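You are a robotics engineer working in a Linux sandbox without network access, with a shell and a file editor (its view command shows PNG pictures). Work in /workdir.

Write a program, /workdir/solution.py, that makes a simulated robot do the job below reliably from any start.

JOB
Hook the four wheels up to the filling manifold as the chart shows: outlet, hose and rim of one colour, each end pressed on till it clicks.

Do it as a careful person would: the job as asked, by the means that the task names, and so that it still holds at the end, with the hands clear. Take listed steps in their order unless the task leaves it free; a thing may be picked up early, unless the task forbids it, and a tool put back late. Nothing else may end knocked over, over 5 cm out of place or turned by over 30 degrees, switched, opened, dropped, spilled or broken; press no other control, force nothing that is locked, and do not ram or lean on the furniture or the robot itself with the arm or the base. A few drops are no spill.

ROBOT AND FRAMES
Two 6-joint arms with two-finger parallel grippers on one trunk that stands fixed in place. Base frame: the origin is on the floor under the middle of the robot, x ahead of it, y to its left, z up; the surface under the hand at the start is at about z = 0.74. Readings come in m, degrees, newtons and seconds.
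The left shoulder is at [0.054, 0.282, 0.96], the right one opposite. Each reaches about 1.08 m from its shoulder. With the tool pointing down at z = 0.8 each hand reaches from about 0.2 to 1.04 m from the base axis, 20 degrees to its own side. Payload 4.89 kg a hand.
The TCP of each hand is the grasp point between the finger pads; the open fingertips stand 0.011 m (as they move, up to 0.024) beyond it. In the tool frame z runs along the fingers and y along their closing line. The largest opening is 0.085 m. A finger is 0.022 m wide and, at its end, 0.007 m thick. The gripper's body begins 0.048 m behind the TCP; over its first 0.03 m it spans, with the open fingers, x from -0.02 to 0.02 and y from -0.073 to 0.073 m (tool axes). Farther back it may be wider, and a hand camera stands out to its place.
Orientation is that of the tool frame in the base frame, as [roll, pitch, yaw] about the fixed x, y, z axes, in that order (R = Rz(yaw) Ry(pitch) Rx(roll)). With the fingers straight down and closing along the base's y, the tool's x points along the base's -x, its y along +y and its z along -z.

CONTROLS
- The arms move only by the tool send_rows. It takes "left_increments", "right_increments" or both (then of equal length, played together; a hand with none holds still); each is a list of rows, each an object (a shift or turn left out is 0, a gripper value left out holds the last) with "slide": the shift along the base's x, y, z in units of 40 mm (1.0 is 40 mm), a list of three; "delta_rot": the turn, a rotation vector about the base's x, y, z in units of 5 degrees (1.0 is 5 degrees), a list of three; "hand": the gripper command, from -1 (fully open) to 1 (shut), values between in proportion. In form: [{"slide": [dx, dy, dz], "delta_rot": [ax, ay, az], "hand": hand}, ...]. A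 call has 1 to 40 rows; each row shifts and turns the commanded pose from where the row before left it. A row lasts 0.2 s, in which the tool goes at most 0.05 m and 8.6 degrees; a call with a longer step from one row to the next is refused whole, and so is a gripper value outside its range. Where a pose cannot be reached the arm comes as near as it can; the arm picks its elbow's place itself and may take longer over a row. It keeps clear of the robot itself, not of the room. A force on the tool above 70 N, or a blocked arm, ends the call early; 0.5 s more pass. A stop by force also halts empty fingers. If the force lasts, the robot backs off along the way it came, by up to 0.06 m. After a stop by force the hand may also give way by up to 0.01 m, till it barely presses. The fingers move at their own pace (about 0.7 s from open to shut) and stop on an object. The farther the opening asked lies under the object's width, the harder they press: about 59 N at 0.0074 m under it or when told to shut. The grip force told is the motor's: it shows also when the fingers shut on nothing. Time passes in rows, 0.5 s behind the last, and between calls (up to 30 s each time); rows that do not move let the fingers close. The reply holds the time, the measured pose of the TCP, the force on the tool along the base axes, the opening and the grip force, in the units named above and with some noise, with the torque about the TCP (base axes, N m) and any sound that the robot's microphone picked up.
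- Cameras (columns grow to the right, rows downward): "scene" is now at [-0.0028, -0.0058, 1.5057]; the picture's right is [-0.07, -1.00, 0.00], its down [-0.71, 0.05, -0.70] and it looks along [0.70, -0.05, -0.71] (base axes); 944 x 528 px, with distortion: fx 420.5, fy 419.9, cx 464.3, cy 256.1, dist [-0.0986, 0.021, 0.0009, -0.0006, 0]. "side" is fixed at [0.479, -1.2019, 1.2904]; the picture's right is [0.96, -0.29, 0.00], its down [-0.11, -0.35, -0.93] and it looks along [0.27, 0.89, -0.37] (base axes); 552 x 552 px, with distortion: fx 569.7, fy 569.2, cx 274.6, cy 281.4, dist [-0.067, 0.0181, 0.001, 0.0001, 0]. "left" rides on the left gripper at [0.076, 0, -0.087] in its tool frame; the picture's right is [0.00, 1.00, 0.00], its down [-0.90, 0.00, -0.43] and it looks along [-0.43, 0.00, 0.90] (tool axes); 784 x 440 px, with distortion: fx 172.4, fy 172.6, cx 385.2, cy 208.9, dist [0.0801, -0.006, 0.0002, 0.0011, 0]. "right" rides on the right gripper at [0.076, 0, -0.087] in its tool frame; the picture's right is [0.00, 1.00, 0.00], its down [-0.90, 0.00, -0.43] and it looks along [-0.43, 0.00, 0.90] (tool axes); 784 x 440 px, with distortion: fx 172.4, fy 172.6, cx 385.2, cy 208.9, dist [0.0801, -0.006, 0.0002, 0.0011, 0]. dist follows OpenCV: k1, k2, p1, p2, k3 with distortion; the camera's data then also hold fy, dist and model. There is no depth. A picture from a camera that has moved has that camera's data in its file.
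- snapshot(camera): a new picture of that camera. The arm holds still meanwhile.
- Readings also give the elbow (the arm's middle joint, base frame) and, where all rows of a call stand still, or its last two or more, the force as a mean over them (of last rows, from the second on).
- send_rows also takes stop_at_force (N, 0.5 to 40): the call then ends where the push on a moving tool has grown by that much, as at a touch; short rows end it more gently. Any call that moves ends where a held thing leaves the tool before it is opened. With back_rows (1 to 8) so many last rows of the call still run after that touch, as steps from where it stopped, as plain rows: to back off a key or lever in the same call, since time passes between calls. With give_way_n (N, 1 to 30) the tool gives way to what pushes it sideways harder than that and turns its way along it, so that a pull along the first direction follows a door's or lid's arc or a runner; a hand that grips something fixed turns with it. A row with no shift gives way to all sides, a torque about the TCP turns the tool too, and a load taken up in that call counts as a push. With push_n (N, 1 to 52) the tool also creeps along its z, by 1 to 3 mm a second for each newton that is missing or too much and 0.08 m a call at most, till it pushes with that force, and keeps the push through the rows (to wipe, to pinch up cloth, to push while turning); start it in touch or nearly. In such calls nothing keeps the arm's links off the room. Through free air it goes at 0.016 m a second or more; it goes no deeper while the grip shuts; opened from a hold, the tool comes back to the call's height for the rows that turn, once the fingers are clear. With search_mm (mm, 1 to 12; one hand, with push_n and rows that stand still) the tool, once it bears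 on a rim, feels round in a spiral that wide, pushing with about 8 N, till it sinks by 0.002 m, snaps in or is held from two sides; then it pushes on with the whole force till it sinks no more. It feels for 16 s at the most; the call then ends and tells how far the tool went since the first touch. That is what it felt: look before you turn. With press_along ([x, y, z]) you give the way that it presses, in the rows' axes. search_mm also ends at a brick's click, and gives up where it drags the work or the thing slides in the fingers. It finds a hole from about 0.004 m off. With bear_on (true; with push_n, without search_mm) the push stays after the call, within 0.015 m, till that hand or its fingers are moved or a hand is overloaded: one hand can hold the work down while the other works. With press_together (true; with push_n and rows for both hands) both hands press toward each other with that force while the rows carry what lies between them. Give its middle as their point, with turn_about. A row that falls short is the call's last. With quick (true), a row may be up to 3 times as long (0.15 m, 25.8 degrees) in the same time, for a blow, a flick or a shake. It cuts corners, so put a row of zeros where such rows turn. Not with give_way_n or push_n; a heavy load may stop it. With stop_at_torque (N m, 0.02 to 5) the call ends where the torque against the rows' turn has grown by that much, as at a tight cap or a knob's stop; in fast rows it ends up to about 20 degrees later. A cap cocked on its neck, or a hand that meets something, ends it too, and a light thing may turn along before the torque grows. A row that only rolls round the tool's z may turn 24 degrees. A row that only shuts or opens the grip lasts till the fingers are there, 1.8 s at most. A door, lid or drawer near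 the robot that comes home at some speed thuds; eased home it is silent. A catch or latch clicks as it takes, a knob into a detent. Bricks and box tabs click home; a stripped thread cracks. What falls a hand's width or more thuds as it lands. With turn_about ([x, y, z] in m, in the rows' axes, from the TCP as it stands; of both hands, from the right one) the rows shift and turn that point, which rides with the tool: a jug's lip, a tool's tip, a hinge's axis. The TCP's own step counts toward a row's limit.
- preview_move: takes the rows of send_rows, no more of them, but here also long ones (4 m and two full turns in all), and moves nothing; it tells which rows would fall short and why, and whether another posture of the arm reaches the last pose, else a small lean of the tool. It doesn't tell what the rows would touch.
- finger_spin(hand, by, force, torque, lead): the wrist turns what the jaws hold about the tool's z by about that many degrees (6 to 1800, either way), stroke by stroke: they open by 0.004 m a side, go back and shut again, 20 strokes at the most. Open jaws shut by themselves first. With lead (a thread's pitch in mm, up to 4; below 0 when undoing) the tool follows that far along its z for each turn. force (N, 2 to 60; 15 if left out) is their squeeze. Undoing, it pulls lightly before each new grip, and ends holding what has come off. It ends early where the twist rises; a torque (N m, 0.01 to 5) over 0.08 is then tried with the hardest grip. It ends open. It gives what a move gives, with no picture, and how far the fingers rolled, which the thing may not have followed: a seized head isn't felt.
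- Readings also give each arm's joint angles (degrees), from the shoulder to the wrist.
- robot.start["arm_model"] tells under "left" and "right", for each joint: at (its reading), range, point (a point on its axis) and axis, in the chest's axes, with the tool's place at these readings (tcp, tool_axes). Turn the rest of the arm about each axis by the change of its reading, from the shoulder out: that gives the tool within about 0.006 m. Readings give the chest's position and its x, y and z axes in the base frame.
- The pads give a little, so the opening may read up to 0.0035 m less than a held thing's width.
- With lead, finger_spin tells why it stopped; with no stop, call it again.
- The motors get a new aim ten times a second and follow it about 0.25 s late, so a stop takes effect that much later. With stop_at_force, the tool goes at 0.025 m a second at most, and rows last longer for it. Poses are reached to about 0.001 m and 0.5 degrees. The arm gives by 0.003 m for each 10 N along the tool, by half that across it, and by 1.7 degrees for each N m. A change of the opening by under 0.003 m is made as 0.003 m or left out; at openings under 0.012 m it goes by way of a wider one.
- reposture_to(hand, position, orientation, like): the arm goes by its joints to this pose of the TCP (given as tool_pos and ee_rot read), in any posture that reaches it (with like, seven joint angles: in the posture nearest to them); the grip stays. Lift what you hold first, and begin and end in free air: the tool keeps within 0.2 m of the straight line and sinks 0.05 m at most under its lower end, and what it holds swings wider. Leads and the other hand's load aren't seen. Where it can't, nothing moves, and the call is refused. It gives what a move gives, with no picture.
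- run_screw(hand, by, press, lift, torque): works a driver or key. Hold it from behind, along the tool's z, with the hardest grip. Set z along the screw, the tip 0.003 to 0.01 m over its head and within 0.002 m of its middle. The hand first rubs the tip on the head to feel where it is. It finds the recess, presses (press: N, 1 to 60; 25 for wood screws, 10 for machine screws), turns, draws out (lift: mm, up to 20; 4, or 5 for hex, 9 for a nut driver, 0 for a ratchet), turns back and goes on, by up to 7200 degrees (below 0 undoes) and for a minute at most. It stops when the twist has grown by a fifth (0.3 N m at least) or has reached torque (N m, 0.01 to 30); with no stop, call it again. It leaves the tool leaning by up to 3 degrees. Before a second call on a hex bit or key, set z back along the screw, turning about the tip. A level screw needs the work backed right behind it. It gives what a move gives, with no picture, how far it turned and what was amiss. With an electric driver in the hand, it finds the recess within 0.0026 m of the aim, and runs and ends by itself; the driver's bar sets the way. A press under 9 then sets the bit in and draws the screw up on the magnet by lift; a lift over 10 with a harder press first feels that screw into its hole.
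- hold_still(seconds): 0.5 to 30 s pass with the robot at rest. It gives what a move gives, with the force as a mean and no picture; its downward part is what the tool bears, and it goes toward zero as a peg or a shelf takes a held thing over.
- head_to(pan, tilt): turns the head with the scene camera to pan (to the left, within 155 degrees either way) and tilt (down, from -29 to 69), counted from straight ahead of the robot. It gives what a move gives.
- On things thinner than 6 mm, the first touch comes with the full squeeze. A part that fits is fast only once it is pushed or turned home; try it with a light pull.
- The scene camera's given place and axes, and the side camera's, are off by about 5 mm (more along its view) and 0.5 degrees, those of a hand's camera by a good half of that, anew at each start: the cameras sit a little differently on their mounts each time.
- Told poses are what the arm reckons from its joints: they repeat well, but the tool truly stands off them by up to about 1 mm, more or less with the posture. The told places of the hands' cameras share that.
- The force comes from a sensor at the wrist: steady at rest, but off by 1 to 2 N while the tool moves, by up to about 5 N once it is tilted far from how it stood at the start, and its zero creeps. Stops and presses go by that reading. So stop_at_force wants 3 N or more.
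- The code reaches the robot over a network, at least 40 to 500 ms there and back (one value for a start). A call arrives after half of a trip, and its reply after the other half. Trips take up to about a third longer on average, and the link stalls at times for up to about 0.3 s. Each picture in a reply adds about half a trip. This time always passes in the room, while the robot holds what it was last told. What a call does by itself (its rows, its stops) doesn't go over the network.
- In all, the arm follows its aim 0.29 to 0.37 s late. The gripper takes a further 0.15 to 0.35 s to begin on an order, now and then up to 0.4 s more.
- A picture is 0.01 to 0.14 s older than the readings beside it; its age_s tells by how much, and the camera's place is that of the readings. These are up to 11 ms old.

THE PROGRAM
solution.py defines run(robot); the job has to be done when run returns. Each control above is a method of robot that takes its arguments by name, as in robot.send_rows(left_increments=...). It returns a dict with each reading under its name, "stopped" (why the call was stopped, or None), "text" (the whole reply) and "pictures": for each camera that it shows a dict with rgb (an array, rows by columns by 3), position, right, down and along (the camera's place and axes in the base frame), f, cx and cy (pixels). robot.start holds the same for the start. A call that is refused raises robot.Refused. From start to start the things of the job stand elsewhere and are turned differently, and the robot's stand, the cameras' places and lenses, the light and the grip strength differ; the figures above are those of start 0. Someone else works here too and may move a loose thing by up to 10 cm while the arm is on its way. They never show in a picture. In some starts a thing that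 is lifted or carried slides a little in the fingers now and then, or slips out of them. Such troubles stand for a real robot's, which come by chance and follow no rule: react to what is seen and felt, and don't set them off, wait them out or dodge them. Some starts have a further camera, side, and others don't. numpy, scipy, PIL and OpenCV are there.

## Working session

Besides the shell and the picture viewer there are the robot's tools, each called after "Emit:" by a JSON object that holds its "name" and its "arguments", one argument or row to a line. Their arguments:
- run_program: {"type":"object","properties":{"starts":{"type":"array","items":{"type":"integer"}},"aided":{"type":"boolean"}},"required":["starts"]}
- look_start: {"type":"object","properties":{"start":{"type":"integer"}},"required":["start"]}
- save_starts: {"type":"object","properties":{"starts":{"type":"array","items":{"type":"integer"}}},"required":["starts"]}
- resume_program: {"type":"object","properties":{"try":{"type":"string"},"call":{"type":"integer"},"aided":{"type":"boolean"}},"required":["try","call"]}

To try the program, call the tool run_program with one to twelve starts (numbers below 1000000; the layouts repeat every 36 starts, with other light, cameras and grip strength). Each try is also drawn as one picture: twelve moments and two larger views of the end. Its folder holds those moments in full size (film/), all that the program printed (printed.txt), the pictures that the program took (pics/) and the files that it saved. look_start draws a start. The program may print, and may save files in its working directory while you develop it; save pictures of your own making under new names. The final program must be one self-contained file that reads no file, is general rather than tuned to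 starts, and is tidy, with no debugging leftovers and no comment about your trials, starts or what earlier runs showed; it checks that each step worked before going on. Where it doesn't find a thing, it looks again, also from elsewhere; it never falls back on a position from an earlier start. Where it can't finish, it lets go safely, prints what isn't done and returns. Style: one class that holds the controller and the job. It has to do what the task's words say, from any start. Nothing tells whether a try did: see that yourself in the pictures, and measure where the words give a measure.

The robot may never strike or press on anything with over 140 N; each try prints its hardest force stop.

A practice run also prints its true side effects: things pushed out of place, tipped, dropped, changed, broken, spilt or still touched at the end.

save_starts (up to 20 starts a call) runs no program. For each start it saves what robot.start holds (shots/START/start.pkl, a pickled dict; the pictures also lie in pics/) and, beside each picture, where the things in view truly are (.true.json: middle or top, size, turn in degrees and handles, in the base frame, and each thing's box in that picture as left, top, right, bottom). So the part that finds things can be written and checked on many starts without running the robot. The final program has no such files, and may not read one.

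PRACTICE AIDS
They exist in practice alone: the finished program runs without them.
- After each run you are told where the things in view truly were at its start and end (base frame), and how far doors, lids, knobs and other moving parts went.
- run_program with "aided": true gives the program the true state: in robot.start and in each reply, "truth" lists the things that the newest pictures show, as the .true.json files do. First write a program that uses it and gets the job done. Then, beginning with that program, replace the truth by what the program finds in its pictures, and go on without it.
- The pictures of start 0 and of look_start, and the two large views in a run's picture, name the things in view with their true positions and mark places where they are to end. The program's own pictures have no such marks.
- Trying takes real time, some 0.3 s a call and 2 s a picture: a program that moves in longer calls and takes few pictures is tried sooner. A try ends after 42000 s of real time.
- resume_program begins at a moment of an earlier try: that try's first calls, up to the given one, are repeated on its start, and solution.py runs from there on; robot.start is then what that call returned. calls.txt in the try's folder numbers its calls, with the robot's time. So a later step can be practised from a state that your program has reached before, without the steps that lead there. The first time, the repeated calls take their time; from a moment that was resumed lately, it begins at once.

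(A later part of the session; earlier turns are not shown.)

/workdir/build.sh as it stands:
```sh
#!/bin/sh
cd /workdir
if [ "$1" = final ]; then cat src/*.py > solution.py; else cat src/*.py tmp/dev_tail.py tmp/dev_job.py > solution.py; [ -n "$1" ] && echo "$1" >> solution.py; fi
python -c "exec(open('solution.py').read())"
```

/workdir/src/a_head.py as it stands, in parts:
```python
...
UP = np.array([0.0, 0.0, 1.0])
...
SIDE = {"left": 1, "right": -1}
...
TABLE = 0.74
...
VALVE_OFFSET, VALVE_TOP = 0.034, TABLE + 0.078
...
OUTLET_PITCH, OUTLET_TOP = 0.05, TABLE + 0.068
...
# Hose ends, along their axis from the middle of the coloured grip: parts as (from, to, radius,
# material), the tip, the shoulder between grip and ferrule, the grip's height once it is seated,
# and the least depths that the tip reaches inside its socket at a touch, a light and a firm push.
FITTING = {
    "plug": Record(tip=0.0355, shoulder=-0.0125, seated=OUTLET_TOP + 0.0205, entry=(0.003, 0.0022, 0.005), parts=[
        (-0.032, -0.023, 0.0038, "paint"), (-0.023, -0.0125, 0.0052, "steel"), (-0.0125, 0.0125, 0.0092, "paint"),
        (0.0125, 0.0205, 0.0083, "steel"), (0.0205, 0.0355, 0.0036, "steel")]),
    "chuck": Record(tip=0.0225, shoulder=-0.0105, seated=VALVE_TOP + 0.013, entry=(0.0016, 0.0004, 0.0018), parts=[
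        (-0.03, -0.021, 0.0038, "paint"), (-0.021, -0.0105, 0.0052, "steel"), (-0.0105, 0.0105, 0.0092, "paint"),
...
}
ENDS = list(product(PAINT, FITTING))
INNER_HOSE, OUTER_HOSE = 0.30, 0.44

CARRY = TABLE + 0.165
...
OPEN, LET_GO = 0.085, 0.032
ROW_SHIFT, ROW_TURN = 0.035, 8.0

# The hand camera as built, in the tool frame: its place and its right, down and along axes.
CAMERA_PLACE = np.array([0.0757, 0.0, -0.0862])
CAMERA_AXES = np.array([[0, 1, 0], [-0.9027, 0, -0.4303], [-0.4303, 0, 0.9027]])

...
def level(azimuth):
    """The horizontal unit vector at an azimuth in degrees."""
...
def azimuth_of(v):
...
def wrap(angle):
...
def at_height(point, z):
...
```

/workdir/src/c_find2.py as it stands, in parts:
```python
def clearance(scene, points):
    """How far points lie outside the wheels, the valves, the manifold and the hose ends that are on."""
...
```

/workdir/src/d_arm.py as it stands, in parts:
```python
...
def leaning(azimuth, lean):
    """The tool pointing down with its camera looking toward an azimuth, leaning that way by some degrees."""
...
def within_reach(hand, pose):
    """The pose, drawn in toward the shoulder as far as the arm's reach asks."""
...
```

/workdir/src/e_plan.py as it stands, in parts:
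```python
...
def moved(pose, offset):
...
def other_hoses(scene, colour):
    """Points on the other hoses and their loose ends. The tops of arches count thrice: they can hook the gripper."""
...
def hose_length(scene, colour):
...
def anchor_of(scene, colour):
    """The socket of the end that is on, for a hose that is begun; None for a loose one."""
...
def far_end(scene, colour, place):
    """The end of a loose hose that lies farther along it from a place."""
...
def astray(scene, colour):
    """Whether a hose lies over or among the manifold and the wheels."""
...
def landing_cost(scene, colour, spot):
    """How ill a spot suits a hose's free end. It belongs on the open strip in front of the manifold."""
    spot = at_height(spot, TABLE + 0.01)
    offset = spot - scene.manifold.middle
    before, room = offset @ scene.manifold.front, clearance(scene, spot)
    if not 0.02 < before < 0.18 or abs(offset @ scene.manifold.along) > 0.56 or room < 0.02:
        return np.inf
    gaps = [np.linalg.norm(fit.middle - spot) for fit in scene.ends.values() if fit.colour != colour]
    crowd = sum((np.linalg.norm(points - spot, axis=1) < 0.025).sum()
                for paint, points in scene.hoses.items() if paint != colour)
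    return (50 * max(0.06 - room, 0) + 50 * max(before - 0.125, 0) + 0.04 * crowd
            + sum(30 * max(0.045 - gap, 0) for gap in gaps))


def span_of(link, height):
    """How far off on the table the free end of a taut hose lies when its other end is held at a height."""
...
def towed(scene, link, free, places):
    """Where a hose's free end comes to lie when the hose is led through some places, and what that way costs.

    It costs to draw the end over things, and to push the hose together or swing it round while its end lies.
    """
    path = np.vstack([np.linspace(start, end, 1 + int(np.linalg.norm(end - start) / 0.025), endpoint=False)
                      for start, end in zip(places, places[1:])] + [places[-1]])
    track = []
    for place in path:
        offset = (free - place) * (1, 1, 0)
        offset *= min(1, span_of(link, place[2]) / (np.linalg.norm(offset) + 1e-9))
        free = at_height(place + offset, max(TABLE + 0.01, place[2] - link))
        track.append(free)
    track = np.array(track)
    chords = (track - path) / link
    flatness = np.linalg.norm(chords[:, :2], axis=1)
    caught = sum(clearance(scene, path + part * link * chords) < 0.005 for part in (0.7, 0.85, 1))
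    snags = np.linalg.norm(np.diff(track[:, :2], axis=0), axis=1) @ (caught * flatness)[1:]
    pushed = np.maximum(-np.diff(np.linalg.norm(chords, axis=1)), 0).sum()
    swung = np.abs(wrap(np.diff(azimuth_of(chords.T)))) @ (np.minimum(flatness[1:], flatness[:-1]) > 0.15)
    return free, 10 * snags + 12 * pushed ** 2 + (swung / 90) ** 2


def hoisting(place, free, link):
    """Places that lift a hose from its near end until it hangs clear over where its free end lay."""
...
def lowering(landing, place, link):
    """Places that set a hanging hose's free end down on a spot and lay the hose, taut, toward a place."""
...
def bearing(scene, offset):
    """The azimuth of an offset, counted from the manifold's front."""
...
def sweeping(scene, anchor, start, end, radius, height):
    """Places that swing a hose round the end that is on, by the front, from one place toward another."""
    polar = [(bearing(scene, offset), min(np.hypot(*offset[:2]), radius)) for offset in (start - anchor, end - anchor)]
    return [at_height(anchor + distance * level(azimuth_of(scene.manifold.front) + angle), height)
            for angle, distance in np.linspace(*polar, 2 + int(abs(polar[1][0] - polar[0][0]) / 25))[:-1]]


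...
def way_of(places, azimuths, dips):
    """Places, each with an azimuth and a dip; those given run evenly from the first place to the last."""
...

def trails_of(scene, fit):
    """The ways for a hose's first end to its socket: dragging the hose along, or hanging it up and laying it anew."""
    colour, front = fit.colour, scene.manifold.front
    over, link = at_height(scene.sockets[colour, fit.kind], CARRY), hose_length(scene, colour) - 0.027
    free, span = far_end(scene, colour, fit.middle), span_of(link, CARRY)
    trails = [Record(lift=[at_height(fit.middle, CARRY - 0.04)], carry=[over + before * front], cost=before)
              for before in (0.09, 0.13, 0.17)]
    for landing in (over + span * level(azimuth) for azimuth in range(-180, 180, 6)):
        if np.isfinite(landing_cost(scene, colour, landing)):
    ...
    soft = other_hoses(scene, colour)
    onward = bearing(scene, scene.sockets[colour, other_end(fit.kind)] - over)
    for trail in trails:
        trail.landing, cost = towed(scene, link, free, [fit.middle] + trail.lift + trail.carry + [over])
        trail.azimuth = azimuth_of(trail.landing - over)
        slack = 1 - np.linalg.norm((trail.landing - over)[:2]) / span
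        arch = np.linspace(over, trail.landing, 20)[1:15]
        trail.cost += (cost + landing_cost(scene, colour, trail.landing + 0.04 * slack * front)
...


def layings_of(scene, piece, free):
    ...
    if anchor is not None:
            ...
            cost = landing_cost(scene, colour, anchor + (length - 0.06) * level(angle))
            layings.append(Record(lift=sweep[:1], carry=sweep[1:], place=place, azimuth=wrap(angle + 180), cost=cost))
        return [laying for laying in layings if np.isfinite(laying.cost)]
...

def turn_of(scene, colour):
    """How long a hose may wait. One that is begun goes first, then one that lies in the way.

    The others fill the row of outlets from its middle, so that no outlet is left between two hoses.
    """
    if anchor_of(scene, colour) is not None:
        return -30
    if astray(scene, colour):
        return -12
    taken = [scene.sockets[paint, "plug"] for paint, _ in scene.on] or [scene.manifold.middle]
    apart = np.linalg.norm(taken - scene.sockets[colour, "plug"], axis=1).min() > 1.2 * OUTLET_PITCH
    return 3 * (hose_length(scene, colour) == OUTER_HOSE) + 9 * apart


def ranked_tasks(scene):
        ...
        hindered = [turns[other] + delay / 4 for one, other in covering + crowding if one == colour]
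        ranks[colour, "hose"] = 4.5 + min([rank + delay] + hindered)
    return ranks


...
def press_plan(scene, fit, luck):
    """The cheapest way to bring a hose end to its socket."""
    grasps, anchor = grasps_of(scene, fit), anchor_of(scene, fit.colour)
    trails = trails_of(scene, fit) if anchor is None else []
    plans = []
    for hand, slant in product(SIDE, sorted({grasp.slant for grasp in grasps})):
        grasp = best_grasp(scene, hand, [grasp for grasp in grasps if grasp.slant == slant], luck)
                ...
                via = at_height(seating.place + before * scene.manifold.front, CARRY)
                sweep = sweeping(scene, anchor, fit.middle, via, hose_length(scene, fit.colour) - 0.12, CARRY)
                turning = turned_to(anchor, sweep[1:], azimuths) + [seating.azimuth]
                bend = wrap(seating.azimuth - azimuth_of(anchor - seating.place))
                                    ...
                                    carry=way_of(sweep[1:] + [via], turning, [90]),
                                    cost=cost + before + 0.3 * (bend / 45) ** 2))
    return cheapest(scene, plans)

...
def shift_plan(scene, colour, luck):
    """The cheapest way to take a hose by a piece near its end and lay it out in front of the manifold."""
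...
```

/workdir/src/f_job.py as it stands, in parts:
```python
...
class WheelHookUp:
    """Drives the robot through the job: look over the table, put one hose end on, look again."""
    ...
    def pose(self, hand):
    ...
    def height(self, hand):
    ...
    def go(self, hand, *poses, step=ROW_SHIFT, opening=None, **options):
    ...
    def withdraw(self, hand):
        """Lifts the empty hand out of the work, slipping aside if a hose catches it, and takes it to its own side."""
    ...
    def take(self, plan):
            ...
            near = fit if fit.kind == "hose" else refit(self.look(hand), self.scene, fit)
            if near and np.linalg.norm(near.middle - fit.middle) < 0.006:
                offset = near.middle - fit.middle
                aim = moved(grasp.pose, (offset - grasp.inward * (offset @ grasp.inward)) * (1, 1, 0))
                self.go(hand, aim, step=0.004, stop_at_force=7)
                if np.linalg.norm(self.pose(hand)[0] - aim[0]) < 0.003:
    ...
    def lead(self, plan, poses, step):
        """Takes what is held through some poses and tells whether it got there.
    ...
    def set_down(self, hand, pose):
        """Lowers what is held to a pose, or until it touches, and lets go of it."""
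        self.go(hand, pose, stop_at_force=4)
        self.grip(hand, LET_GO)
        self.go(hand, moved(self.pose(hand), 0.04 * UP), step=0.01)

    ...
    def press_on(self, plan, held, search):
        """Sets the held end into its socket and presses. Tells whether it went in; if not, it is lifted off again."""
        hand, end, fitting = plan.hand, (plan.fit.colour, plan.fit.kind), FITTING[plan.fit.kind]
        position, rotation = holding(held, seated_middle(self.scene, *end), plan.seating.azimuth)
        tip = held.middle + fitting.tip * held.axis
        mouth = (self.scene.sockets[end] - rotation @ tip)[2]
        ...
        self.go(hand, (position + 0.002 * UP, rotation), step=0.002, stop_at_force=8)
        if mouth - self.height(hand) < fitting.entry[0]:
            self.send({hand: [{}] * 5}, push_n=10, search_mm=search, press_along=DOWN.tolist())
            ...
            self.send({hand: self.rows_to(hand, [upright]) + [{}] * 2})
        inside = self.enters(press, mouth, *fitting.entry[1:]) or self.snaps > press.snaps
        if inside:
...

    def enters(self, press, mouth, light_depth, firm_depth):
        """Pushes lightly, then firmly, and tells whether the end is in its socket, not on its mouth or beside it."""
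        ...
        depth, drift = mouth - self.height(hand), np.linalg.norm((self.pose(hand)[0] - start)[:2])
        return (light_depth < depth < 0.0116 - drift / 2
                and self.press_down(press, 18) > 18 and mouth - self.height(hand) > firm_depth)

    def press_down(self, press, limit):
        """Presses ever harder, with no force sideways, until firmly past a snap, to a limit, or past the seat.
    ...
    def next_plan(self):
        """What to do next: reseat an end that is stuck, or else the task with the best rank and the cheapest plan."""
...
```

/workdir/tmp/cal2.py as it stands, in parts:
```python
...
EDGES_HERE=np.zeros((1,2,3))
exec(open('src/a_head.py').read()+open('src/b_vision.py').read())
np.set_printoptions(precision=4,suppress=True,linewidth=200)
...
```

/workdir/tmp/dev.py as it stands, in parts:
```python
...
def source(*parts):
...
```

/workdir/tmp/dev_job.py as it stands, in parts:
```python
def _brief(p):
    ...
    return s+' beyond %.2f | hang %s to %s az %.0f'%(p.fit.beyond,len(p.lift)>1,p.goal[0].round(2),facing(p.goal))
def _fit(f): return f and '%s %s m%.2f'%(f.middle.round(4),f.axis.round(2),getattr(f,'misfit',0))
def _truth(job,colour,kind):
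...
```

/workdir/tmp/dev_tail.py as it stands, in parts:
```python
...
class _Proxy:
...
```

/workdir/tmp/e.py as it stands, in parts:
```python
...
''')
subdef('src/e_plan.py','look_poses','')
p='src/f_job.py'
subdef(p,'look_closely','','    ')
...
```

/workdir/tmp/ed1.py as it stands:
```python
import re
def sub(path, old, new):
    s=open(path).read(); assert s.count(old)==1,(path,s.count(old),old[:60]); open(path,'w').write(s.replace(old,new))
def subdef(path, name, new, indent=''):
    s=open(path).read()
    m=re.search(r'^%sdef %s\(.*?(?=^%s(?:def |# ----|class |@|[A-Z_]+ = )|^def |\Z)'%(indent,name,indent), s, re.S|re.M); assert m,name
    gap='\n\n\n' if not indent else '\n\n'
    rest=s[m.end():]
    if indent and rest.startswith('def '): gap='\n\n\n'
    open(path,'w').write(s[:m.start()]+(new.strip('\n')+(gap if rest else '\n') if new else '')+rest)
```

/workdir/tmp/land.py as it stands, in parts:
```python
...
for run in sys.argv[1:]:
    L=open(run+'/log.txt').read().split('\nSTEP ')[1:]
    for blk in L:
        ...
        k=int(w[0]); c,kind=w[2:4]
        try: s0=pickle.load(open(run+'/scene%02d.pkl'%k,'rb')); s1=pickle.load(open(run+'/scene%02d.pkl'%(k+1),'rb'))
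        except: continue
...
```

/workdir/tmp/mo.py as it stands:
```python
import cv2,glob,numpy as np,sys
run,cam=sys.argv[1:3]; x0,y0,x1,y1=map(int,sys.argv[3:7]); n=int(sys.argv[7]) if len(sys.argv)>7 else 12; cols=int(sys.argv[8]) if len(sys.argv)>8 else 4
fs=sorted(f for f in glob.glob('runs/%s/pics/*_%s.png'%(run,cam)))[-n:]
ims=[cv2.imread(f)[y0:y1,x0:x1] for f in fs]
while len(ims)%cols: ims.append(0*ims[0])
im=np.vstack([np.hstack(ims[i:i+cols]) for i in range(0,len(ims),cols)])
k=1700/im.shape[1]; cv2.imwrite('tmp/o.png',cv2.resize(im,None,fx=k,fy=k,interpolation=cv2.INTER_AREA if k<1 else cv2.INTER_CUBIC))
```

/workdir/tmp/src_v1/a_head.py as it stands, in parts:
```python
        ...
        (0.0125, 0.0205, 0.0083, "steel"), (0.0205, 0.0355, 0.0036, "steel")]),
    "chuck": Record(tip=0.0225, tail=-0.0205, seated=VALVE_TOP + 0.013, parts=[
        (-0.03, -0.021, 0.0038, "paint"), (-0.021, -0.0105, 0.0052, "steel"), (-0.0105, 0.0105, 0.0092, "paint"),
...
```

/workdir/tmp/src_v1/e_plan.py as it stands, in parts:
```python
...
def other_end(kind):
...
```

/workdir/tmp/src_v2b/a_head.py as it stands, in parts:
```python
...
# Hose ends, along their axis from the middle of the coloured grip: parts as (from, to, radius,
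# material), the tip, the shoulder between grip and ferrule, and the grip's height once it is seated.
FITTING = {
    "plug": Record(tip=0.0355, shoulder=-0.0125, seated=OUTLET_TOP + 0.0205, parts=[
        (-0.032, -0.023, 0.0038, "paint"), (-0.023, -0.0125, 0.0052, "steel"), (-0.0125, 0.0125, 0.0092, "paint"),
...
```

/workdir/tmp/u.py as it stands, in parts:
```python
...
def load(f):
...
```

```bash
cd /workdir && cat > tmp/e40.py <<'E'
from ed1 import *
P='src/e_plan.py'; J='src/f_job.py'; H='src/a_head.py'
# A: close look may correct more
sub(J,'''            if near and np.linalg.norm(near.middle - fit.middle) < 0.006:''','''            if near and np.linalg.norm(near.middle - fit.middle) < 0.009:''')
sub(J,'''                self.go(hand, aim, step=0.004, stop_at_force=7)''','''                self.go(hand, moved(aim, -0.02 * grasp.inward), aim, step=0.004, stop_at_force=7)''')
# B: leave along the fingers
sub(J,'''        """Lowers what is held to a pose, or until it touches, and lets go of it."""''','''        """Lowers what is held to a pose, or until it touches, lets go and draws the fingers out lengthwise."""''')
sub(J,'''        self.go(hand, moved(self.pose(hand), 0.04 * UP), step=0.01)''','''        self.go(hand, moved(self.pose(hand), -0.08 * pose[1][:, 2]), stop_at_force=5)''')
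# C: depth window by kind
sub(H,'''# material), the tip, the shoulder between grip and ferrule, the grip's height once it is seated,
# and the least depths that the tip reaches inside its socket at a touch, a light and a firm push.
FITTING = {
    "plug": Record(tip=0.0355, shoulder=-0.0125, seated=OUTLET_TOP + 0.0205, entry=(0.003, 0.0022, 0.005), parts=[''','''# material), the tip, the shoulder between grip and ferrule, and the grip's height once it is seated.
FITTING = {
    "plug": Record(tip=0.0355, shoulder=-0.0125, seated=OUTLET_TOP + 0.0205, parts=[''')
sub(H,'''seated=VALVE_TOP + 0.013, entry=(0.0016, 0.0004, 0.0018), parts=[''','''seated=VALVE_TOP + 0.013, parts=[''')
sub(H,'''}
ENDS = list''','''}
# How deep a tip lies once it is inside its socket: at a touch, at a light push (from, to) and at a firm one.
ENTRY = {"plug": Record(touch=0.003, light=(0.0022, 0.0116), firm=0.005),
         "chuck": Record(touch=0.0016, light=(0.0004, 0.0068), firm=0.0018)}
ENDS = list''')
sub(J,'''        hand, end, fitting = plan.hand, (plan.fit.colour, plan.fit.kind), FITTING[plan.fit.kind]
''','''        hand, end, entry = plan.hand, (plan.fit.colour, plan.fit.kind), ENTRY[plan.fit.kind]
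''')
sub(J,'''held.middle + fitting.tip * held.axis''','''held.middle + FITTING[plan.fit.kind].tip * held.axis''')
sub(J,'''< fitting.entry[0]:''','''< entry.touch:''')
sub(J,'''self.enters(press, mouth, *fitting.entry[1:])''','''self.enters(press, mouth, entry)''')
sub(J,'''def enters(self, press, mouth, light_depth, firm_depth):''','''def enters(self, press, mouth, entry):''')
sub(J,'''        return (light_depth < depth < 0.0116 - drift / 2
                and self.press_down(press, 18) > 18 and mouth - self.height(hand) > firm_depth)''','''        return (entry.light[0] < depth < entry.light[1] - drift / 2
                and self.press_down(press, 18) > 18 and mouth - self.height(hand) > entry.firm)''')
# E: order of the hoses
subdef(P,'turn_of','''def turn_of(scene, colour):
    """How long a hose may wait. One that is begun goes first, then one that lies in the way.

    The others fill the row of outlets from its middle, so that no outlet is left between two hoses.
    """
    if anchor_of(scene, colour) is not None:
        return BEGUN
    taken = [scene.sockets[paint, "plug"] for paint, _ in scene.on] or [scene.manifold.middle]
    apart = np.linalg.norm(taken - scene.sockets[colour, "plug"], axis=1).min() > 1.2 * OUTLET_PITCH
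    return 6 * (hose_length(scene, colour) == OUTER_HOSE) + 13 * apart + IN_THE_WAY * astray(scene, colour)
''','')
sub(P,'''        ranks[colour, "hose"] = 4.5 + min([rank + delay] + hindered)''','''        ranks[colour, "hose"] = 4.5 + min([rank + delay] + hindered + [IN_THE_WAY + delay] * int(astray(scene, colour)))''')
sub(H,'''ROW_SHIFT, ROW_TURN = 0.035, 8.0
''','''ROW_SHIFT, ROW_TURN = 0.035, 8.0

# The head start that a hose gets when the next task is chosen.
BEGUN, IN_THE_WAY = -42, -25
''')
# landing model
subdef(P,'trails_of','''def trails_of(scene, hand, fit):
    """The ways for a hose's first end to its socket: dragging the hose along, or hanging it up and laying it anew.

    The free end follows the way that the hand faces by some part of the angle between them.
    """
    colour, front = fit.colour, scene.manifold.front
    over, link = at_height(scene.sockets[colour, fit.kind], CARRY), hose_length(scene, colour) - 0.027
    free, span = far_end(scene, colour, fit.middle), span_of(link, CARRY)
    trails = [Record(lift=[at_height(fit.middle, CARRY - 0.04)], carry=[over + before * front], follows=0.1,
                     cost=before) for before in (0.09, 0.13, 0.17)]
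    for azimuth in range(-180, 180, 6):
        spot, _ = within_reach(hand, (at_height(over + span * level(azimuth), TABLE + link + 0.04), leaning(0, 0)))
        if 0.02 < (spot - scene.manifold.middle) @ front < 0.18:
            trails.append(Record(lift=hoisting(fit.middle, free, link), carry=lowering(spot, over, link),
                                 follows=0.1 + 0.045 / span, cost=2.5))
    onward = bearing(scene, scene.sockets[colour, other_end(fit.kind)] - over)
    for trail in trails:
        landing, cost = towed(scene, link, free, [fit.middle] + trail.lift + trail.carry + [over])
        trail.azimuth = azimuth_of(landing - over)
        trail.radius = (span + np.linalg.norm((landing - over)[:2])) / 2
        trail.cost += cost + max(abs(bearing(scene, landing - over) - onward) - 130, 0) / 25
    return trails


def arch_cost(scene, colour, socket, landing):
    """How ill a hose lies that runs from a socket to its free end on the table."""
    arch = np.linspace(at_height(socket, CARRY), at_height(landing, TABLE + 0.01), 20)[1:15]
    gaps = np.linalg.norm(arch[:, None] - other_hoses(scene, colour), axis=-1)
    return 100 * max(0.012 - clearance(scene, arch).min(), 0) + 0.2 * (gaps < 0.015).any(1).sum()
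''','')
sub(P,'''    trails = trails_of(scene, fit) if anchor is None else []
    plans = []
''','''    trails = {hand: trails_of(scene, hand, fit) if anchor is None else [] for hand in SIDE}
    socket, plans = scene.sockets[fit.colour, fit.kind], []

    @lru_cache(None)
    def lying(radius, azimuth):
        landing = socket + radius * level(azimuth)
        return landing, landing_cost(scene, fit.colour, landing) + arch_cost(scene, fit.colour, socket, landing)

''')
sub(P,'''            for trail in trails:
                plans.append(Record(**common, lift=way_of(trail.lift, azimuths[:1], [upright]), landing=trail.landing,
                                    carry=way_of(trail.carry, azimuths[1:], [upright, 70]),
                                    cost=cost + trail.cost + (wrap(seating.azimuth - trail.azimuth) / 45) ** 2))
''','''            for trail in trails[hand]:
                bend = wrap(seating.azimuth - trail.azimuth)
                landing, lying_cost = lying(round(trail.radius, 2), round(trail.azimuth + trail.follows * bend))
                plans.append(Record(**common, lift=way_of(trail.lift, azimuths[:1], [upright]), landing=landing,
                                    carry=way_of(trail.carry, azimuths[1:], [upright, 70]),
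                                    cost=cost + trail.cost + lying_cost + (bend / 45) ** 2))
''')
sub(P,'''    return (50 * max(0.06 - room, 0) + 50 * max(before - 0.125, 0) + 0.04 * crowd
''','''    return (50 * max(0.06 - room, 0) + (max(before - 0.1, 0) / 0.035) ** 2 + 0.04 * crowd
''')
sub(P,'''    return free, 10 * snags''','''    return free, 20 * snags''')
E
PYTHONPATH=tmp python tmp/e40.py && ./build.sh && cat > tmp/rq.py <<'E'
import sys,re; sys.path.insert(0,'tmp')
from dev import *
exec(source())
exec(open('tmp/dev_job.py').read().split('def _fit')[0])
np.set_printoptions(precision=3,suppress=True)
mode=sys.argv[1]
for run in sys.argv[2:]:
    run,*ks=run.split(':')
    for blk in open(run+'/log.txt').read().split('\nSTEP ')[1:]:
        head=blk.split('\n')[0]; w=head.split()
        if w[1]=='None' or 'RESEAT' in head: continue
        k=int(w[0]); c,kind=w[2:4]
        if ks and str(k) not in ks: continue
        s=pickle.load(open(run+'/scene%02d.pkl'%k,'rb')); t=time.time()
        if mode=='first':
            if kind=='hose' or anchor_of(s,c) is not None: continue
            p=press_plan(s,s.ends[c,kind],lambda:0)
        elif mode=='shift':
            if kind!='hose': continue
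            p=shift_plan(s,c,lambda:0)
        else:
            j=WheelHookUp.__new__(WheelHookUp); j.scene=s; j.setbacks=Counter(); j.random=np.random.default_rng(0); j.pressed={e:Record(snapped=True) for e in s.on}
            p=j.next_plan()
        short=lambda x:re.sub(r'slant.*?at \[.*?\]','',x or 'None')
        print(run[5:].replace('_start',':'),k,short(head[len(w[0])+1:]),'\n        ->',short(_brief(p)),'%.1fs'%(time.time()-t),flush=True)
E
python tmp/rq.py first runs/029_start{37,86,102,103,120,114,98}
```

```text
029:37 1 right blue plug cost 3.0 | grasp c1.8  | seat az -80 c0.0 | hang False land [ 0.72 -0.33] 
        -> right blue plug cost 3.6 | grasp c1.8  | seat az -80 c0.0 | hang False land [ 0.74 -0.33] 1.2s
029:37 3 right green chuck cost 0.6 | grasp c0.1  | seat az 110 c0.0 | hang False land [ 0.68 -0.05] 
        -> right green chuck cost 1.0 | grasp c0.1  | seat az 100 c0.0 | hang False land [ 0.68 -0.03] 1.5s
029:37 6 left yellow chuck cost 5.9 | grasp c0.7  | seat az -90 c0.0 | hang True land [ 0.69 -0.09] 
        -> left yellow chuck cost 7.2 | grasp c0.7  | seat az -90 c0.0 | hang True land [ 0.73 -0.14] 1.3s
029:37 8 left red chuck cost 5.1 | grasp c0.1  | seat az -100 c0.0 | hang True land [ 0.67 -0.18] 
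        -> left red chuck cost 6.2 | grasp c0.1  | seat az -70 c0.0 | hang True land [ 0.67 -0.14] 2.2s
029:86 1 left yellow plug cost 3.6 | grasp c0.1  | seat az 70 c0.0 | hang True land [0.76 0.33] 
        -> left yellow plug cost 4.6 | grasp c0.1  | seat az 70 c0.0 | hang True land [0.76 0.33] 1.5s
029:86 4 left red chuck cost 3.9 | grasp c0.1  | seat az -100 c0.0 | hang True land [ 0.75 -0.  ] 
        -> left red chuck cost 4.0 | grasp c0.1  | seat az -90 c0.0 | hang True land [0.74 0.02] 2.8s
029:86 9 right blue plug cost 8.5 | grasp c0.6  | seat az -10 c0.0 | hang True land [ 0.76 -0.13] 
        -> right blue plug cost 8.9 | grasp c0.1  | seat az 90 c0.0 | hang True land [0.7  0.21] 1.2s
029:86 12 right green chuck cost 0.4 | grasp c0.1  | seat az 100 c0.0 | hang False land [0.75 0.17] 
        -> right green chuck cost 0.4 | grasp c0.1  | seat az 100 c0.0 | hang False land [0.75 0.18] 2.1s
029:102 1 left yellow chuck cost 4.3 | grasp c0.1  | seat az -100 c0.0 | hang True land [ 0.7  -0.03] 
        -> left yellow chuck cost 5.8 | grasp c0.1  | seat az -100 c0.0 | hang True land [ 0.7  -0.02] 1.3s
029:102 3 right blue chuck cost 6.4 | grasp c0.5  | seat az 90 c0.0 | hang True land [ 0.71 -0.01] 
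        -> right blue chuck cost 7.9 | grasp c0.6  | seat az 100 c0.0 | hang True land [0.75 0.04] 1.0s
029:102 5 right green chuck cost 1.4 | grasp c0.1  | seat az 110 c0.0 | hang False land [0.74 0.04] 
        -> right green chuck cost 1.3 | grasp c0.1  | seat az 110 c0.0 | hang False land [0.73 0.07] 1.6s
029:102 8 left red chuck cost 4.1 | grasp c0.1  | seat az -100 c0.0 | hang True land [ 0.7  -0.09] 
        -> left red chuck cost 3.9 | grasp c0.1  | seat az -90 c0.0 | hang True land [ 0.69 -0.07] 2.4s
029:103 1 left yellow plug cost 4.4 | grasp c0.1  | seat az 60 c0.0 | hang True land [0.71 0.18] 
        -> right yellow plug cost 5.1 | grasp c0.1  | seat az 100 c0.0 | hang False land [0.72 0.15] 3.6s
029:103 5 left blue plug cost 7.4 | grasp c1.9  | seat az -10 c0.0 | hang False land [ 0.74 -0.29] 
        -> right blue plug cost 8.1 | grasp c1.9  | seat az 110 c0.0 | hang True land [0.68 0.11] 1.0s
029:103 8 right red chuck cost 7.9 | grasp c0.1  | seat az -10 c0.0 | hang True land [ 0.7  -0.15] 
        -> right red chuck cost 13.0 | grasp c0.1  | seat az -10 c0.0 | hang False land [ 0.75 -0.16] 1.0s
029:103 12 right green chuck cost 0.4 | grasp c0.1  | seat az 110 c0.0 | hang False land [0.7  0.03] 
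        -> right green chuck cost 0.4 | grasp c0.1  | seat az 110 c0.0 | hang False land [0.7  0.03] 1.7s
029:120 1 right red plug cost 8.1 | grasp c0.2  | seat az -50 c0.0 | hang True land [ 0.68 -0.29] 
        -> right red plug cost 10.1 | grasp c0.2  | seat az -50 c0.0 | hang True land [ 0.73 -0.3 ] 1.4s
029:120 7 left yellow plug cost 4.6 | grasp c0.7  | seat az 70 c0.0 | hang True land [0.71 0.23] 
        -> left yellow plug cost 5.8 | grasp c0.7  | seat az 70 c0.0 | hang True land [0.71 0.23] 0.8s
029:120 9 right yellow plug cost 4.5 | grasp c0.1  | seat az 110 c0.0 | hang True land [0.69 0.22] 
        -> right yellow plug cost 3.9 | grasp c0.1  | seat az 100 c0.0 | hang True land [0.68 0.2 ] 1.3s
029:120 11 right green chuck cost 0.3 | grasp c0.1  | seat az 110 c0.0 | hang False land [0.69 0.1 ] 
        -> right green chuck cost 0.3 | grasp c0.1  | seat az 100 c0.0 | hang False land [0.7 0.1] 2.0s
029:120 14 right blue chuck cost 6.7 | grasp c0.1  | seat az 90 c0.0 | hang True land [ 0.71 -0.01] 
        -> left blue chuck cost 8.8 | grasp c0.6  | seat az -90 c0.0 | hang True land [ 0.71 -0.18] 2.2s
029:120 19 left yellow chuck cost 11.5 | grasp c0.1  | seat az -90 c0.0 | hang True land [ 0.75 -0.04] 
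        -> left yellow chuck cost 12.3 | grasp c0.1  | seat az -90 c0.0 | hang True land [0.71 0.1 ] 2.0s
029:120 20 left yellow chuck cost 12.1 | grasp c0.1  | seat az -90 c0.0 | hang True land [ 0.75 -0.04] 
        -> left yellow chuck cost 12.8 | grasp c0.1  | seat az -90 c0.0 | hang True land [0.71 0.1 ] 2.2s
029:114 1 left red plug cost 7.8 | grasp c0.1  | seat az 60 c0.0 | hang True land [0.76 0.41] 
        -> left red plug cost 8.3 | grasp c0.1  | seat az 70 c0.0 | hang True land [0.77 0.4 ] 2.6s
029:114 2 left red plug cost 8.6 | grasp c0.1  | seat az 50 c0.0 | hang True land [0.76 0.41] 
        -> left red plug cost 8.6 | grasp c0.1  | seat az 70 c0.0 | hang True land [0.77 0.4 ] 2.6s
029:114 4 left yellow plug cost 8.2 | grasp c1.0  | seat az 20 c0.0 | hang True land [0.71 0.18] 
        -> left yellow plug cost 9.8 | grasp c1.0  | seat az 20 c0.0 | hang False land [0.73 0.14] 0.5s
029:114 7 right blue chuck cost 5.5 | grasp c0.6  | seat az 90 c0.0 | hang True land [ 0.71 -0.06] 
        -> right blue chuck cost 7.4 | grasp c0.6  | seat az 100 c0.0 | hang True land [ 0.72 -0.06] 0.8s
029:114 9 right green chuck cost 0.7 | grasp c0.1  | seat az 110 c0.0 | hang False land [ 0.68 -0.01] 
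        -> right green chuck cost 1.1 | grasp c0.1  | seat az 90 c0.0 | hang False land [0.68 0.01] 1.5s
029:98 1 right green chuck cost 8.2 | grasp c0.1  | seat az 110 c0.0 | hang True land [ 0.68 -0.02] 
        -> right green chuck cost 8.0 | grasp c0.1  | seat az 110 c0.0 | hang True land [ 0.69 -0.02] 4.5s
029:98 5 left yellow plug cost 5.5 | grasp c0.1  | seat az 40 c0.2 | hang True land [0.71 0.13] 
        -> left yellow plug cost 7.7 | grasp c0.1  | seat az 40 c0.2 | hang False land [0.75 0.13] 1.2s
029:98 6 right red plug cost 3.1 | grasp c0.1  | seat az -70 c0.0 | hang False land [ 0.67 -0.39] 
        -> right red plug cost 2.9 | grasp c0.1  | seat az -70 c0.0 | hang False land [ 0.7  -0.39] 1.5s
029:98 9 right yellow chuck cost 6.7 | grasp c0.1  | seat az 90 c0.0 | hang True land [0.7  0.01] 
        -> right yellow chuck cost 7.1 | grasp c0.1  | seat az 90 c0.0 | hang True land [0.73 0.08] 0.9s
029:98 12 right blue chuck cost 7.5 | grasp c2.8  | seat az 90 c0.0 | hang False land [ 0.71 -0.11] 
        -> right blue chuck cost 9.2 | grasp c2.8  | seat az 90 c0.0 | hang False land [ 0.73 -0.09] 1.0s
029:98 14 right blue chuck cost 7.4 | grasp c0.1  | seat az 100 c2.8 | hang False land [ 0.75 -0.05] 
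        -> right blue chuck cost 9.8 | grasp c0.1  | seat az 100 c2.8 | hang True land [ 0.72 -0.11] 0.8s
```

```bash
cd /workdir && cat > tmp/e41.py <<'E'
from ed1 import *
P='src/e_plan.py'
sub(P,'12 * pushed ** 2','48 * pushed ** 3')
sub(P,'lying_cost + (bend / 45) ** 2','lying_cost + (bend / 60) ** 2')
sub(P,'''cost=cost + before + 0.3 * (bend / 45) ** 2''','''cost=cost + before + (bend / 80) ** 2''')
E
PYTHONPATH=tmp python tmp/e41.py && ./build.sh && python tmp/rq.py first runs/029_start{103,114,98,85,89} runs/026_start{110,111,49,40} | cut -c1-140 | sed 's/| grasp//; s/hang False/drag/; s/hang True/hang/' | paste - - | sed 's/  */ /g'
```

```text
029:103 1 left yellow plug cost 4.4 c0.1 | seat az 60 c0.0 | hang land [0.71 0.18] 	 -> left yellow plug cost 4.7 c0.1 | seat az 60 c0.0 | hang land [0.71 0.18] 3.5s
029:103 5 left blue plug cost 7.4 c1.9 | seat az -10 c0.0 | drag land [ 0.74 -0.29] 	 -> left blue plug cost 7.2 c1.9 | seat az -10 c0.0 | drag land [ 0.76 -0.29] 0.9s
029:103 8 right red chuck cost 7.9 c0.1 | seat az -10 c0.0 | hang land [ 0.7 -0.15] 	 -> right red chuck cost 14.6 c1.0 | seat az -10 c0.0 | hang land [ 0.72 -0.07] 1.8s
029:103 12 right green chuck cost 0.4 c0.1 | seat az 110 c0.0 | drag land [0.7 0.03] 	 -> right green chuck cost 0.3 c0.1 | seat az 110 c0.0 | drag land [0.7 0.03] 1.6s
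029:114 1 left red plug cost 7.8 c0.1 | seat az 60 c0.0 | hang land [0.76 0.41] 	 -> left red plug cost 8.1 c0.1 | seat az 60 c0.0 | hang land [0.75 0.4 ] 2.5s
029:114 2 left red plug cost 8.6 c0.1 | seat az 50 c0.0 | hang land [0.76 0.41] 	 -> left red plug cost 8.4 c0.1 | seat az 60 c0.0 | hang land [0.75 0.4 ] 2.6s
029:114 4 left yellow plug cost 8.2 c1.0 | seat az 20 c0.0 | hang land [0.71 0.18] 	 -> left yellow plug cost 10.1 c1.0 | seat az 20 c0.0 | drag land [0.73 0.14] 0.5s
029:114 7 right blue chuck cost 5.5 c0.6 | seat az 90 c0.0 | hang land [ 0.71 -0.06] 	 -> right blue chuck cost 5.7 c0.6 | seat az 90 c0.0 | hang land [ 0.71 -0.06] 0.8s
029:114 9 right green chuck cost 0.7 c0.1 | seat az 110 c0.0 | drag land [ 0.68 -0.01] 	 -> right green chuck cost 0.8 c0.1 | seat az 90 c0.0 | drag land [0.68 0.01] 1.5s
029:98 1 right green chuck cost 8.2 c0.1 | seat az 110 c0.0 | hang land [ 0.68 -0.02] 	 -> right green chuck cost 7.9 c0.1 | seat az 90 c0.0 | hang land [ 0.69 -0.02] 4.8s
029:98 5 left yellow plug cost 5.5 c0.1 | seat az 40 c0.2 | hang land [0.71 0.13] 	 -> left yellow plug cost 6.2 c0.1 | seat az 40 c0.2 | hang land [0.73 0.13] 1.2s
029:98 6 right red plug cost 3.1 c0.1 | seat az -70 c0.0 | drag land [ 0.67 -0.39] 	 -> right red plug cost 2.4 c0.1 | seat az -60 c0.0 | drag land [ 0.71 -0.39] 1.6s
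029:98 9 right yellow chuck cost 6.7 c0.1 | seat az 90 c0.0 | hang land [0.7 0.01] 	 -> right yellow chuck cost 5.4 c0.1 | seat az 90 c0.0 | hang land [0.73 0.08] 1.0s
029:98 12 right blue chuck cost 7.5 c2.8 | seat az 90 c0.0 | drag land [ 0.71 -0.11] 	 -> right blue chuck cost 8.1 c2.8 | seat az 90 c0.0 | drag land [ 0.73 -0.09] 1.2s
029:98 14 right blue chuck cost 7.4 c0.1 | seat az 100 c2.8 | drag land [ 0.75 -0.05] 	 -> right blue chuck cost 8.4 c0.1 | seat az 100 c2.8 | hang land [ 0.72 -0.11] 0.9s
029:85 1 left blue plug cost 3.3 c2.2 | seat az -110 c0.0 | drag land [ 0.72 -0.23] 	 -> left blue plug cost 3.4 c2.2 | seat az -110 c0.0 | drag land [ 0.74 -0.23] 2.0s
029:85 3 right green chuck cost 1.5 c0.1 | seat az 110 c0.0 | drag land [0.69 0.01] 	 -> right green chuck cost 1.3 c0.1 | seat az 80 c0.0 | drag land [0.69 0.05] 1.7s
029:85 5 left yellow chuck cost 5.5 c0.2 | seat az -100 c0.0 | hang land [0.7 0. ] 	 -> left yellow chuck cost 6.0 c0.2 | seat az -100 c0.0 | hang land [0.7 0.01] 1.1s
029:85 10 left red chuck cost 3.0 c0.1 | seat az 90 c0.0 | drag land [0.68 0.44] 	 -> left red chuck cost 3.4 c0.1 | seat az 80 c0.0 | drag land [0.67 0.5 ] 1.7s
029:89 1 left blue plug cost 1.8 c1.1 | seat az -110 c0.0 | drag land [ 0.73 -0.19] 	 -> left blue plug cost 1.7 c1.1 | seat az -120 c0.0 | drag land [ 0.72 -0.18] 2.3s
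029:89 3 right green chuck cost 0.8 c0.1 | seat az 110 c0.0 | drag land [0.7 0.15] 	 -> right green chuck cost 0.7 c0.1 | seat az 120 c0.0 | drag land [0.69 0.14] 2.2s
029:89 10 left yellow chuck cost 8.3 c0.6 | seat az -90 c0.0 | hang land [0.71 0.05] 	 -> left yellow chuck cost 8.5 c0.6 | seat az -90 c0.0 | hang land [0.71 0.06] 2.4s
029:89 13 left red chuck cost 3.1 c0.1 | seat az 100 c0.0 | drag land [0.71 0.5 ] 	 -> left red chuck cost 3.3 c0.1 | seat az -100 c0.0 | hang land [ 0.69 -0.03] 2.1s
026:110 1 right yellow plug cost 4.4 c0.1 | seat az 110 c0.0 | drag land [0.71 0.13] 	 -> left yellow plug cost 5.2 c0.1 | seat az 60 c0.0 | hang land [0.71 0.17] 3.8s
026:110 4 right blue plug cost 9.0 c3.1 | seat az 100 c0.2 | hang land [0.69 0.12] 	 -> right blue plug cost 8.6 c3.1 | seat az 90 c0.1 | hang land [0.69 0.12] 0.9s
026:110 6 right green chuck cost 1.9 c0.1 | seat az 110 c0.0 | drag land [0.65 0.03] 	 -> right green chuck cost 1.3 c0.1 | seat az 70 c0.0 | drag land [0.68 0.04] 1.9s
026:110 10 left red plug cost 2.2 c0.6 | seat az -100 c0.0 | drag land [ 0.7 -0.35] 	 -> left red plug cost 2.2 c0.6 | seat az -100 c0.0 | drag land [ 0.71 -0.34] 1.3s
026:111 1 right green chuck cost 9.5 c0.1 | seat az 90 c0.0 | hang land [0.71 0.17] 	 -> right green chuck cost 10.7 c0.1 | seat az 50 c0.0 | hang land [0.72 0.11] 5.9s
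026:111 3 left blue plug cost 2.2 c1.0 | seat az -100 c0.5 | drag land [ 0.76 -0.13] 	 -> left blue plug cost 2.4 c1.0 | seat az -100 c0.5 | drag land [ 0.77 -0.13] 1.3s
026:111 5 left yellow plug cost 5.9 c0.1 | seat az -110 c0.0 | hang land [ 0.73 -0.07] 	 -> left yellow plug cost 5.8 c0.1 | seat az -100 c0.0 | hang land [ 0.74 -0.07] 1.0s
026:111 6 left yellow chuck cost 6.3 c1.4 | seat az -90 c0.0 | hang land [0.76 0.05] 	 -> left yellow chuck cost 6.7 c1.4 | seat az -90 c0.0 | hang land [0.77 0.06] 1.0s
026:111 10 left red chuck cost 3.5 c0.1 | seat az -100 c0.0 | hang land [0.75 0.01] 	 -> left red chuck cost 3.3 c0.1 | seat az -90 c0.0 | hang land [0.74 0.02] 2.5s
026:49 1 left blue plug cost 3.2 c2.1 | seat az -110 c0.0 | drag land [ 0.72 -0.23] 	 -> left blue plug cost 3.3 c2.1 | seat az -110 c0.0 | drag land [ 0.73 -0.23] 1.9s
026:49 3 right green chuck cost 1.6 c0.1 | seat az 110 c0.0 | drag land [0.69 0.01] 	 -> right green chuck cost 1.3 c0.1 | seat az 80 c0.0 | drag land [0.69 0.05] 1.7s
026:49 4 left yellow chuck cost 5.5 c0.1 | seat az -90 c0.0 | hang land [ 0.73 -0.04] 	 -> left yellow chuck cost 6.4 c0.1 | seat az -100 c0.0 | hang land [0.71 0.01] 1.1s
026:49 8 right green chuck cost 2.1 c0.1 | seat az 110 c0.0 | drag land [0.69 0. ] 	 -> right green chuck cost 1.4 c0.1 | seat az 80 c0.0 | drag land [0.69 0.05] 1.6s
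026:49 10 left red chuck cost 4.4 c0.1 | seat az -100 c0.0 | hang land [ 0.69 -0.16] 	 -> left red chuck cost 4.4 c0.1 | seat az -70 c0.0 | hang land [ 0.69 -0.12] 1.9s
026:40 1 right blue plug cost 1.7 c0.1 | seat az -70 c0.0 | drag land [ 0.72 -0.28] 	 -> right blue plug cost 2.2 c0.1 | seat az -70 c0.0 | drag land [ 0.74 -0.29] 1.3s
026:40 3 right green chuck cost 0.3 c0.1 | seat az 110 c0.0 | drag land [0.68 0.03] 	 -> right green chuck cost 0.4 c0.1 | seat az 100 c0.0 | drag land [0.69 0.04] 1.8s
026:40 6 left yellow plug cost 6.6 c0.1 | seat az -110 c0.0 | hang land [ 0.67 -0.21] 	 -> left yellow plug cost 6.2 c0.1 | seat az -100 c0.0 | hang land [ 0.68 -0.2 ] 1.5s
026:40 8 left red chuck cost 4.3 c0.1 | seat az -110 c0.0 | hang land [ 0.66 -0.14] 	 -> left red chuck cost 4.1 c0.1 | seat az -70 c0.0 | hang land [ 0.69 -0.13] 2.0s
```

```bash
cd /workdir && cat > tmp/e42.py <<'E'
from ed1 import *
P='src/e_plan.py'
sub(P,'lying_cost + (bend / 60) ** 2','lying_cost + (bend / 45) ** 2')
sub(P,'''np.linspace(*polar, 2 + int(abs(polar[1][0] - polar[0][0]) / 25))[:-1]]''','''np.linspace(*polar, 2 + int(abs(polar[1][0] - polar[0][0]) / 25))]''')
sub(P,'''hose_length(scene, fit.colour) - 0.12, CARRY)
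''','''hose_length(scene, fit.colour) - 0.12, CARRY)[:-1]
''')
sub(P,'''            layings.append(Record(lift=sweep[:1], carry=sweep[1:], place=place, azimuth=wrap(angle + 180), cost=cost))''',
'''            carry = sweep[1:] if piece.beyond > 0.1 else sweep[1:-1]
            layings.append(Record(lift=sweep[:1], carry=carry, place=place, azimuth=wrap(angle + 180), cost=cost))''')
E
PYTHONPATH=tmp python tmp/e42.py && cat > tmp/exp1.py <<'E'

def run(robot):
    global _logf
    np.set_printoptions(precision=3, suppress=True, linewidth=200)
    _logf = open('log.txt', 'w'); robot=_Proxy(robot)
    j=WheelHookUp.__new__(WheelHookUp); j.robot=robot; j.reading=robot.start; j.snaps=0
    s=j.scene=_pk.loads(SCENE); j.pressed={e:Record(snapped=True) for e in s.on}; j.setbacks=Counter()
    p=shift_plan(s,'red',lambda:0); print(_brief(p)); print([q[0] for q in p.lift+p.carry])
    snap=lambda: robot.snapshot(camera='scene')
    j.lead(p,[moved(p.grasp.pose, -0.03 * p.grasp.inward + 0.01 * UP)]+p.lift,ROW_SHIFT); snap()
    j.lead(p,p.carry[:-1],0.018); snap()
    j.lead(p,p.carry[-1:],0.018); snap()
    j.set_down(p.hand,p.goal); snap()
    j.withdraw(p.hand); snap(); robot.hold_still(seconds=10); snap()
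E
cat > tmp/mk.sh <<'E'
#!/bin/sh
# mk.sh experiment scene.pkl
cd /workdir; ./build.sh; python -c "print('SCENE=',open('$2','rb').read())" >> solution.py; cat $1 >> solution.py
E
chmod +x tmp/mk.sh; tmp/mk.sh tmp/exp1.py runs/029_start37/scene09.pkl; python tmp/rq.py shift runs/029_start37:9
```

```text
029:37 9 left red hose cost 7.5 | grasp c0.1  beyond 0.24 | hang False to [0.77 0.01 0.82] az 72 
        -> left red hose cost 7.5 | grasp c0.1  beyond 0.24 | hang False to [0.77 0.01 0.82] az 72 2.2s
```

Emit:
{"name": "resume_program", "arguments": {
  "try": "029_start37",
  "call": 360
}}

```text
start 37: the program ran to its end; ended at 1360 s after 15 calls; force stops 0; side effects: none; picture: runs/033_start37/film.png
truly, at the start (base frame, m): red filling hose middle [0.643, 0.05, 0.744]; red hose plug middle [0.641, 0.299, 0.749], turned -173.0 degrees; red valve chuck middle [0.648, -0.191, 0.749], turned -176.0 degrees; green filling hose middle [0.669, -0.211, 0.744]; green hose plug middle [0.687, 0.037, 0.749], turned -177.0 degrees; green valve chuck middle [0.652, -0.452, 0.749], turned 180.0 degrees; yellow filling hose middle [0.722, 0.146, 0.745]; yellow hose plug middle [0.697, 0.323, 0.749], turned -165.0 degrees; yellow valve chuck middle [0.742, -0.025, 0.749], turned -169.0 degrees; blue filling hose middle [0.73, -0.311, 0.745]; blue hose plug middle [0.723, -0.132, 0.749], turned -169.0 degrees; blue valve chuck middle [0.732, -0.482, 0.749], turned -173.0 degrees; red-rimmed wheel middle [0.855, 0.165, 0.779], turned -90.0 degrees; green-rimmed wheel middle [0.855, -0.365, 0.779], turned -90.0 degrees
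truly, at the end (base frame, m): red filling hose middle [0.791, -0.009, 0.855]; red hose plug middle [0.744, -0.031, 0.75], turned -1.0 degrees; red valve chuck middle [0.816, 0.167, 0.83], turned 81.0 degrees; green filling hose middle [0.81, -0.267, 0.951]; green hose plug middle [0.8, -0.175, 0.822], turned -55.0 degrees; green valve chuck middle [0.82, -0.365, 0.83], turned -70.0 degrees; yellow filling hose middle [0.851, -0.065, 0.916]; yellow hose plug middle [0.8, -0.075, 0.822], turned 77.0 degrees; yellow valve chuck middle [0.9, -0.017, 0.83], turned 46.0 degrees; blue filling hose middle [0.853, -0.166, 0.919]; blue hose plug middle [0.8, -0.125, 0.822], turned -81.0 degrees; blue valve chuck middle [0.907, -0.198, 0.83], turned -45.0 degrees; red-rimmed wheel middle [0.85, 0.169, 0.779], turned -87.0 degrees
left red hose cost 7.5 | grasp c0.1 slant 90 open 0.036 az 19 at [0.64 0.08 0.77] beyond 0.24 | hang False to [0.77 0.01 0.82] az 72
[array([0.7  , 0.112, 1.009]), array([0.731, 0.071, 1.009]), array([0.776, 0.044, 1.009]), array([0.768, 0.011, 0.863])]
```

```bash
cd /workdir && python tmp/mo.py 033_start37 scene 280 90 600 350 6 3
```

```text
(no output)
```

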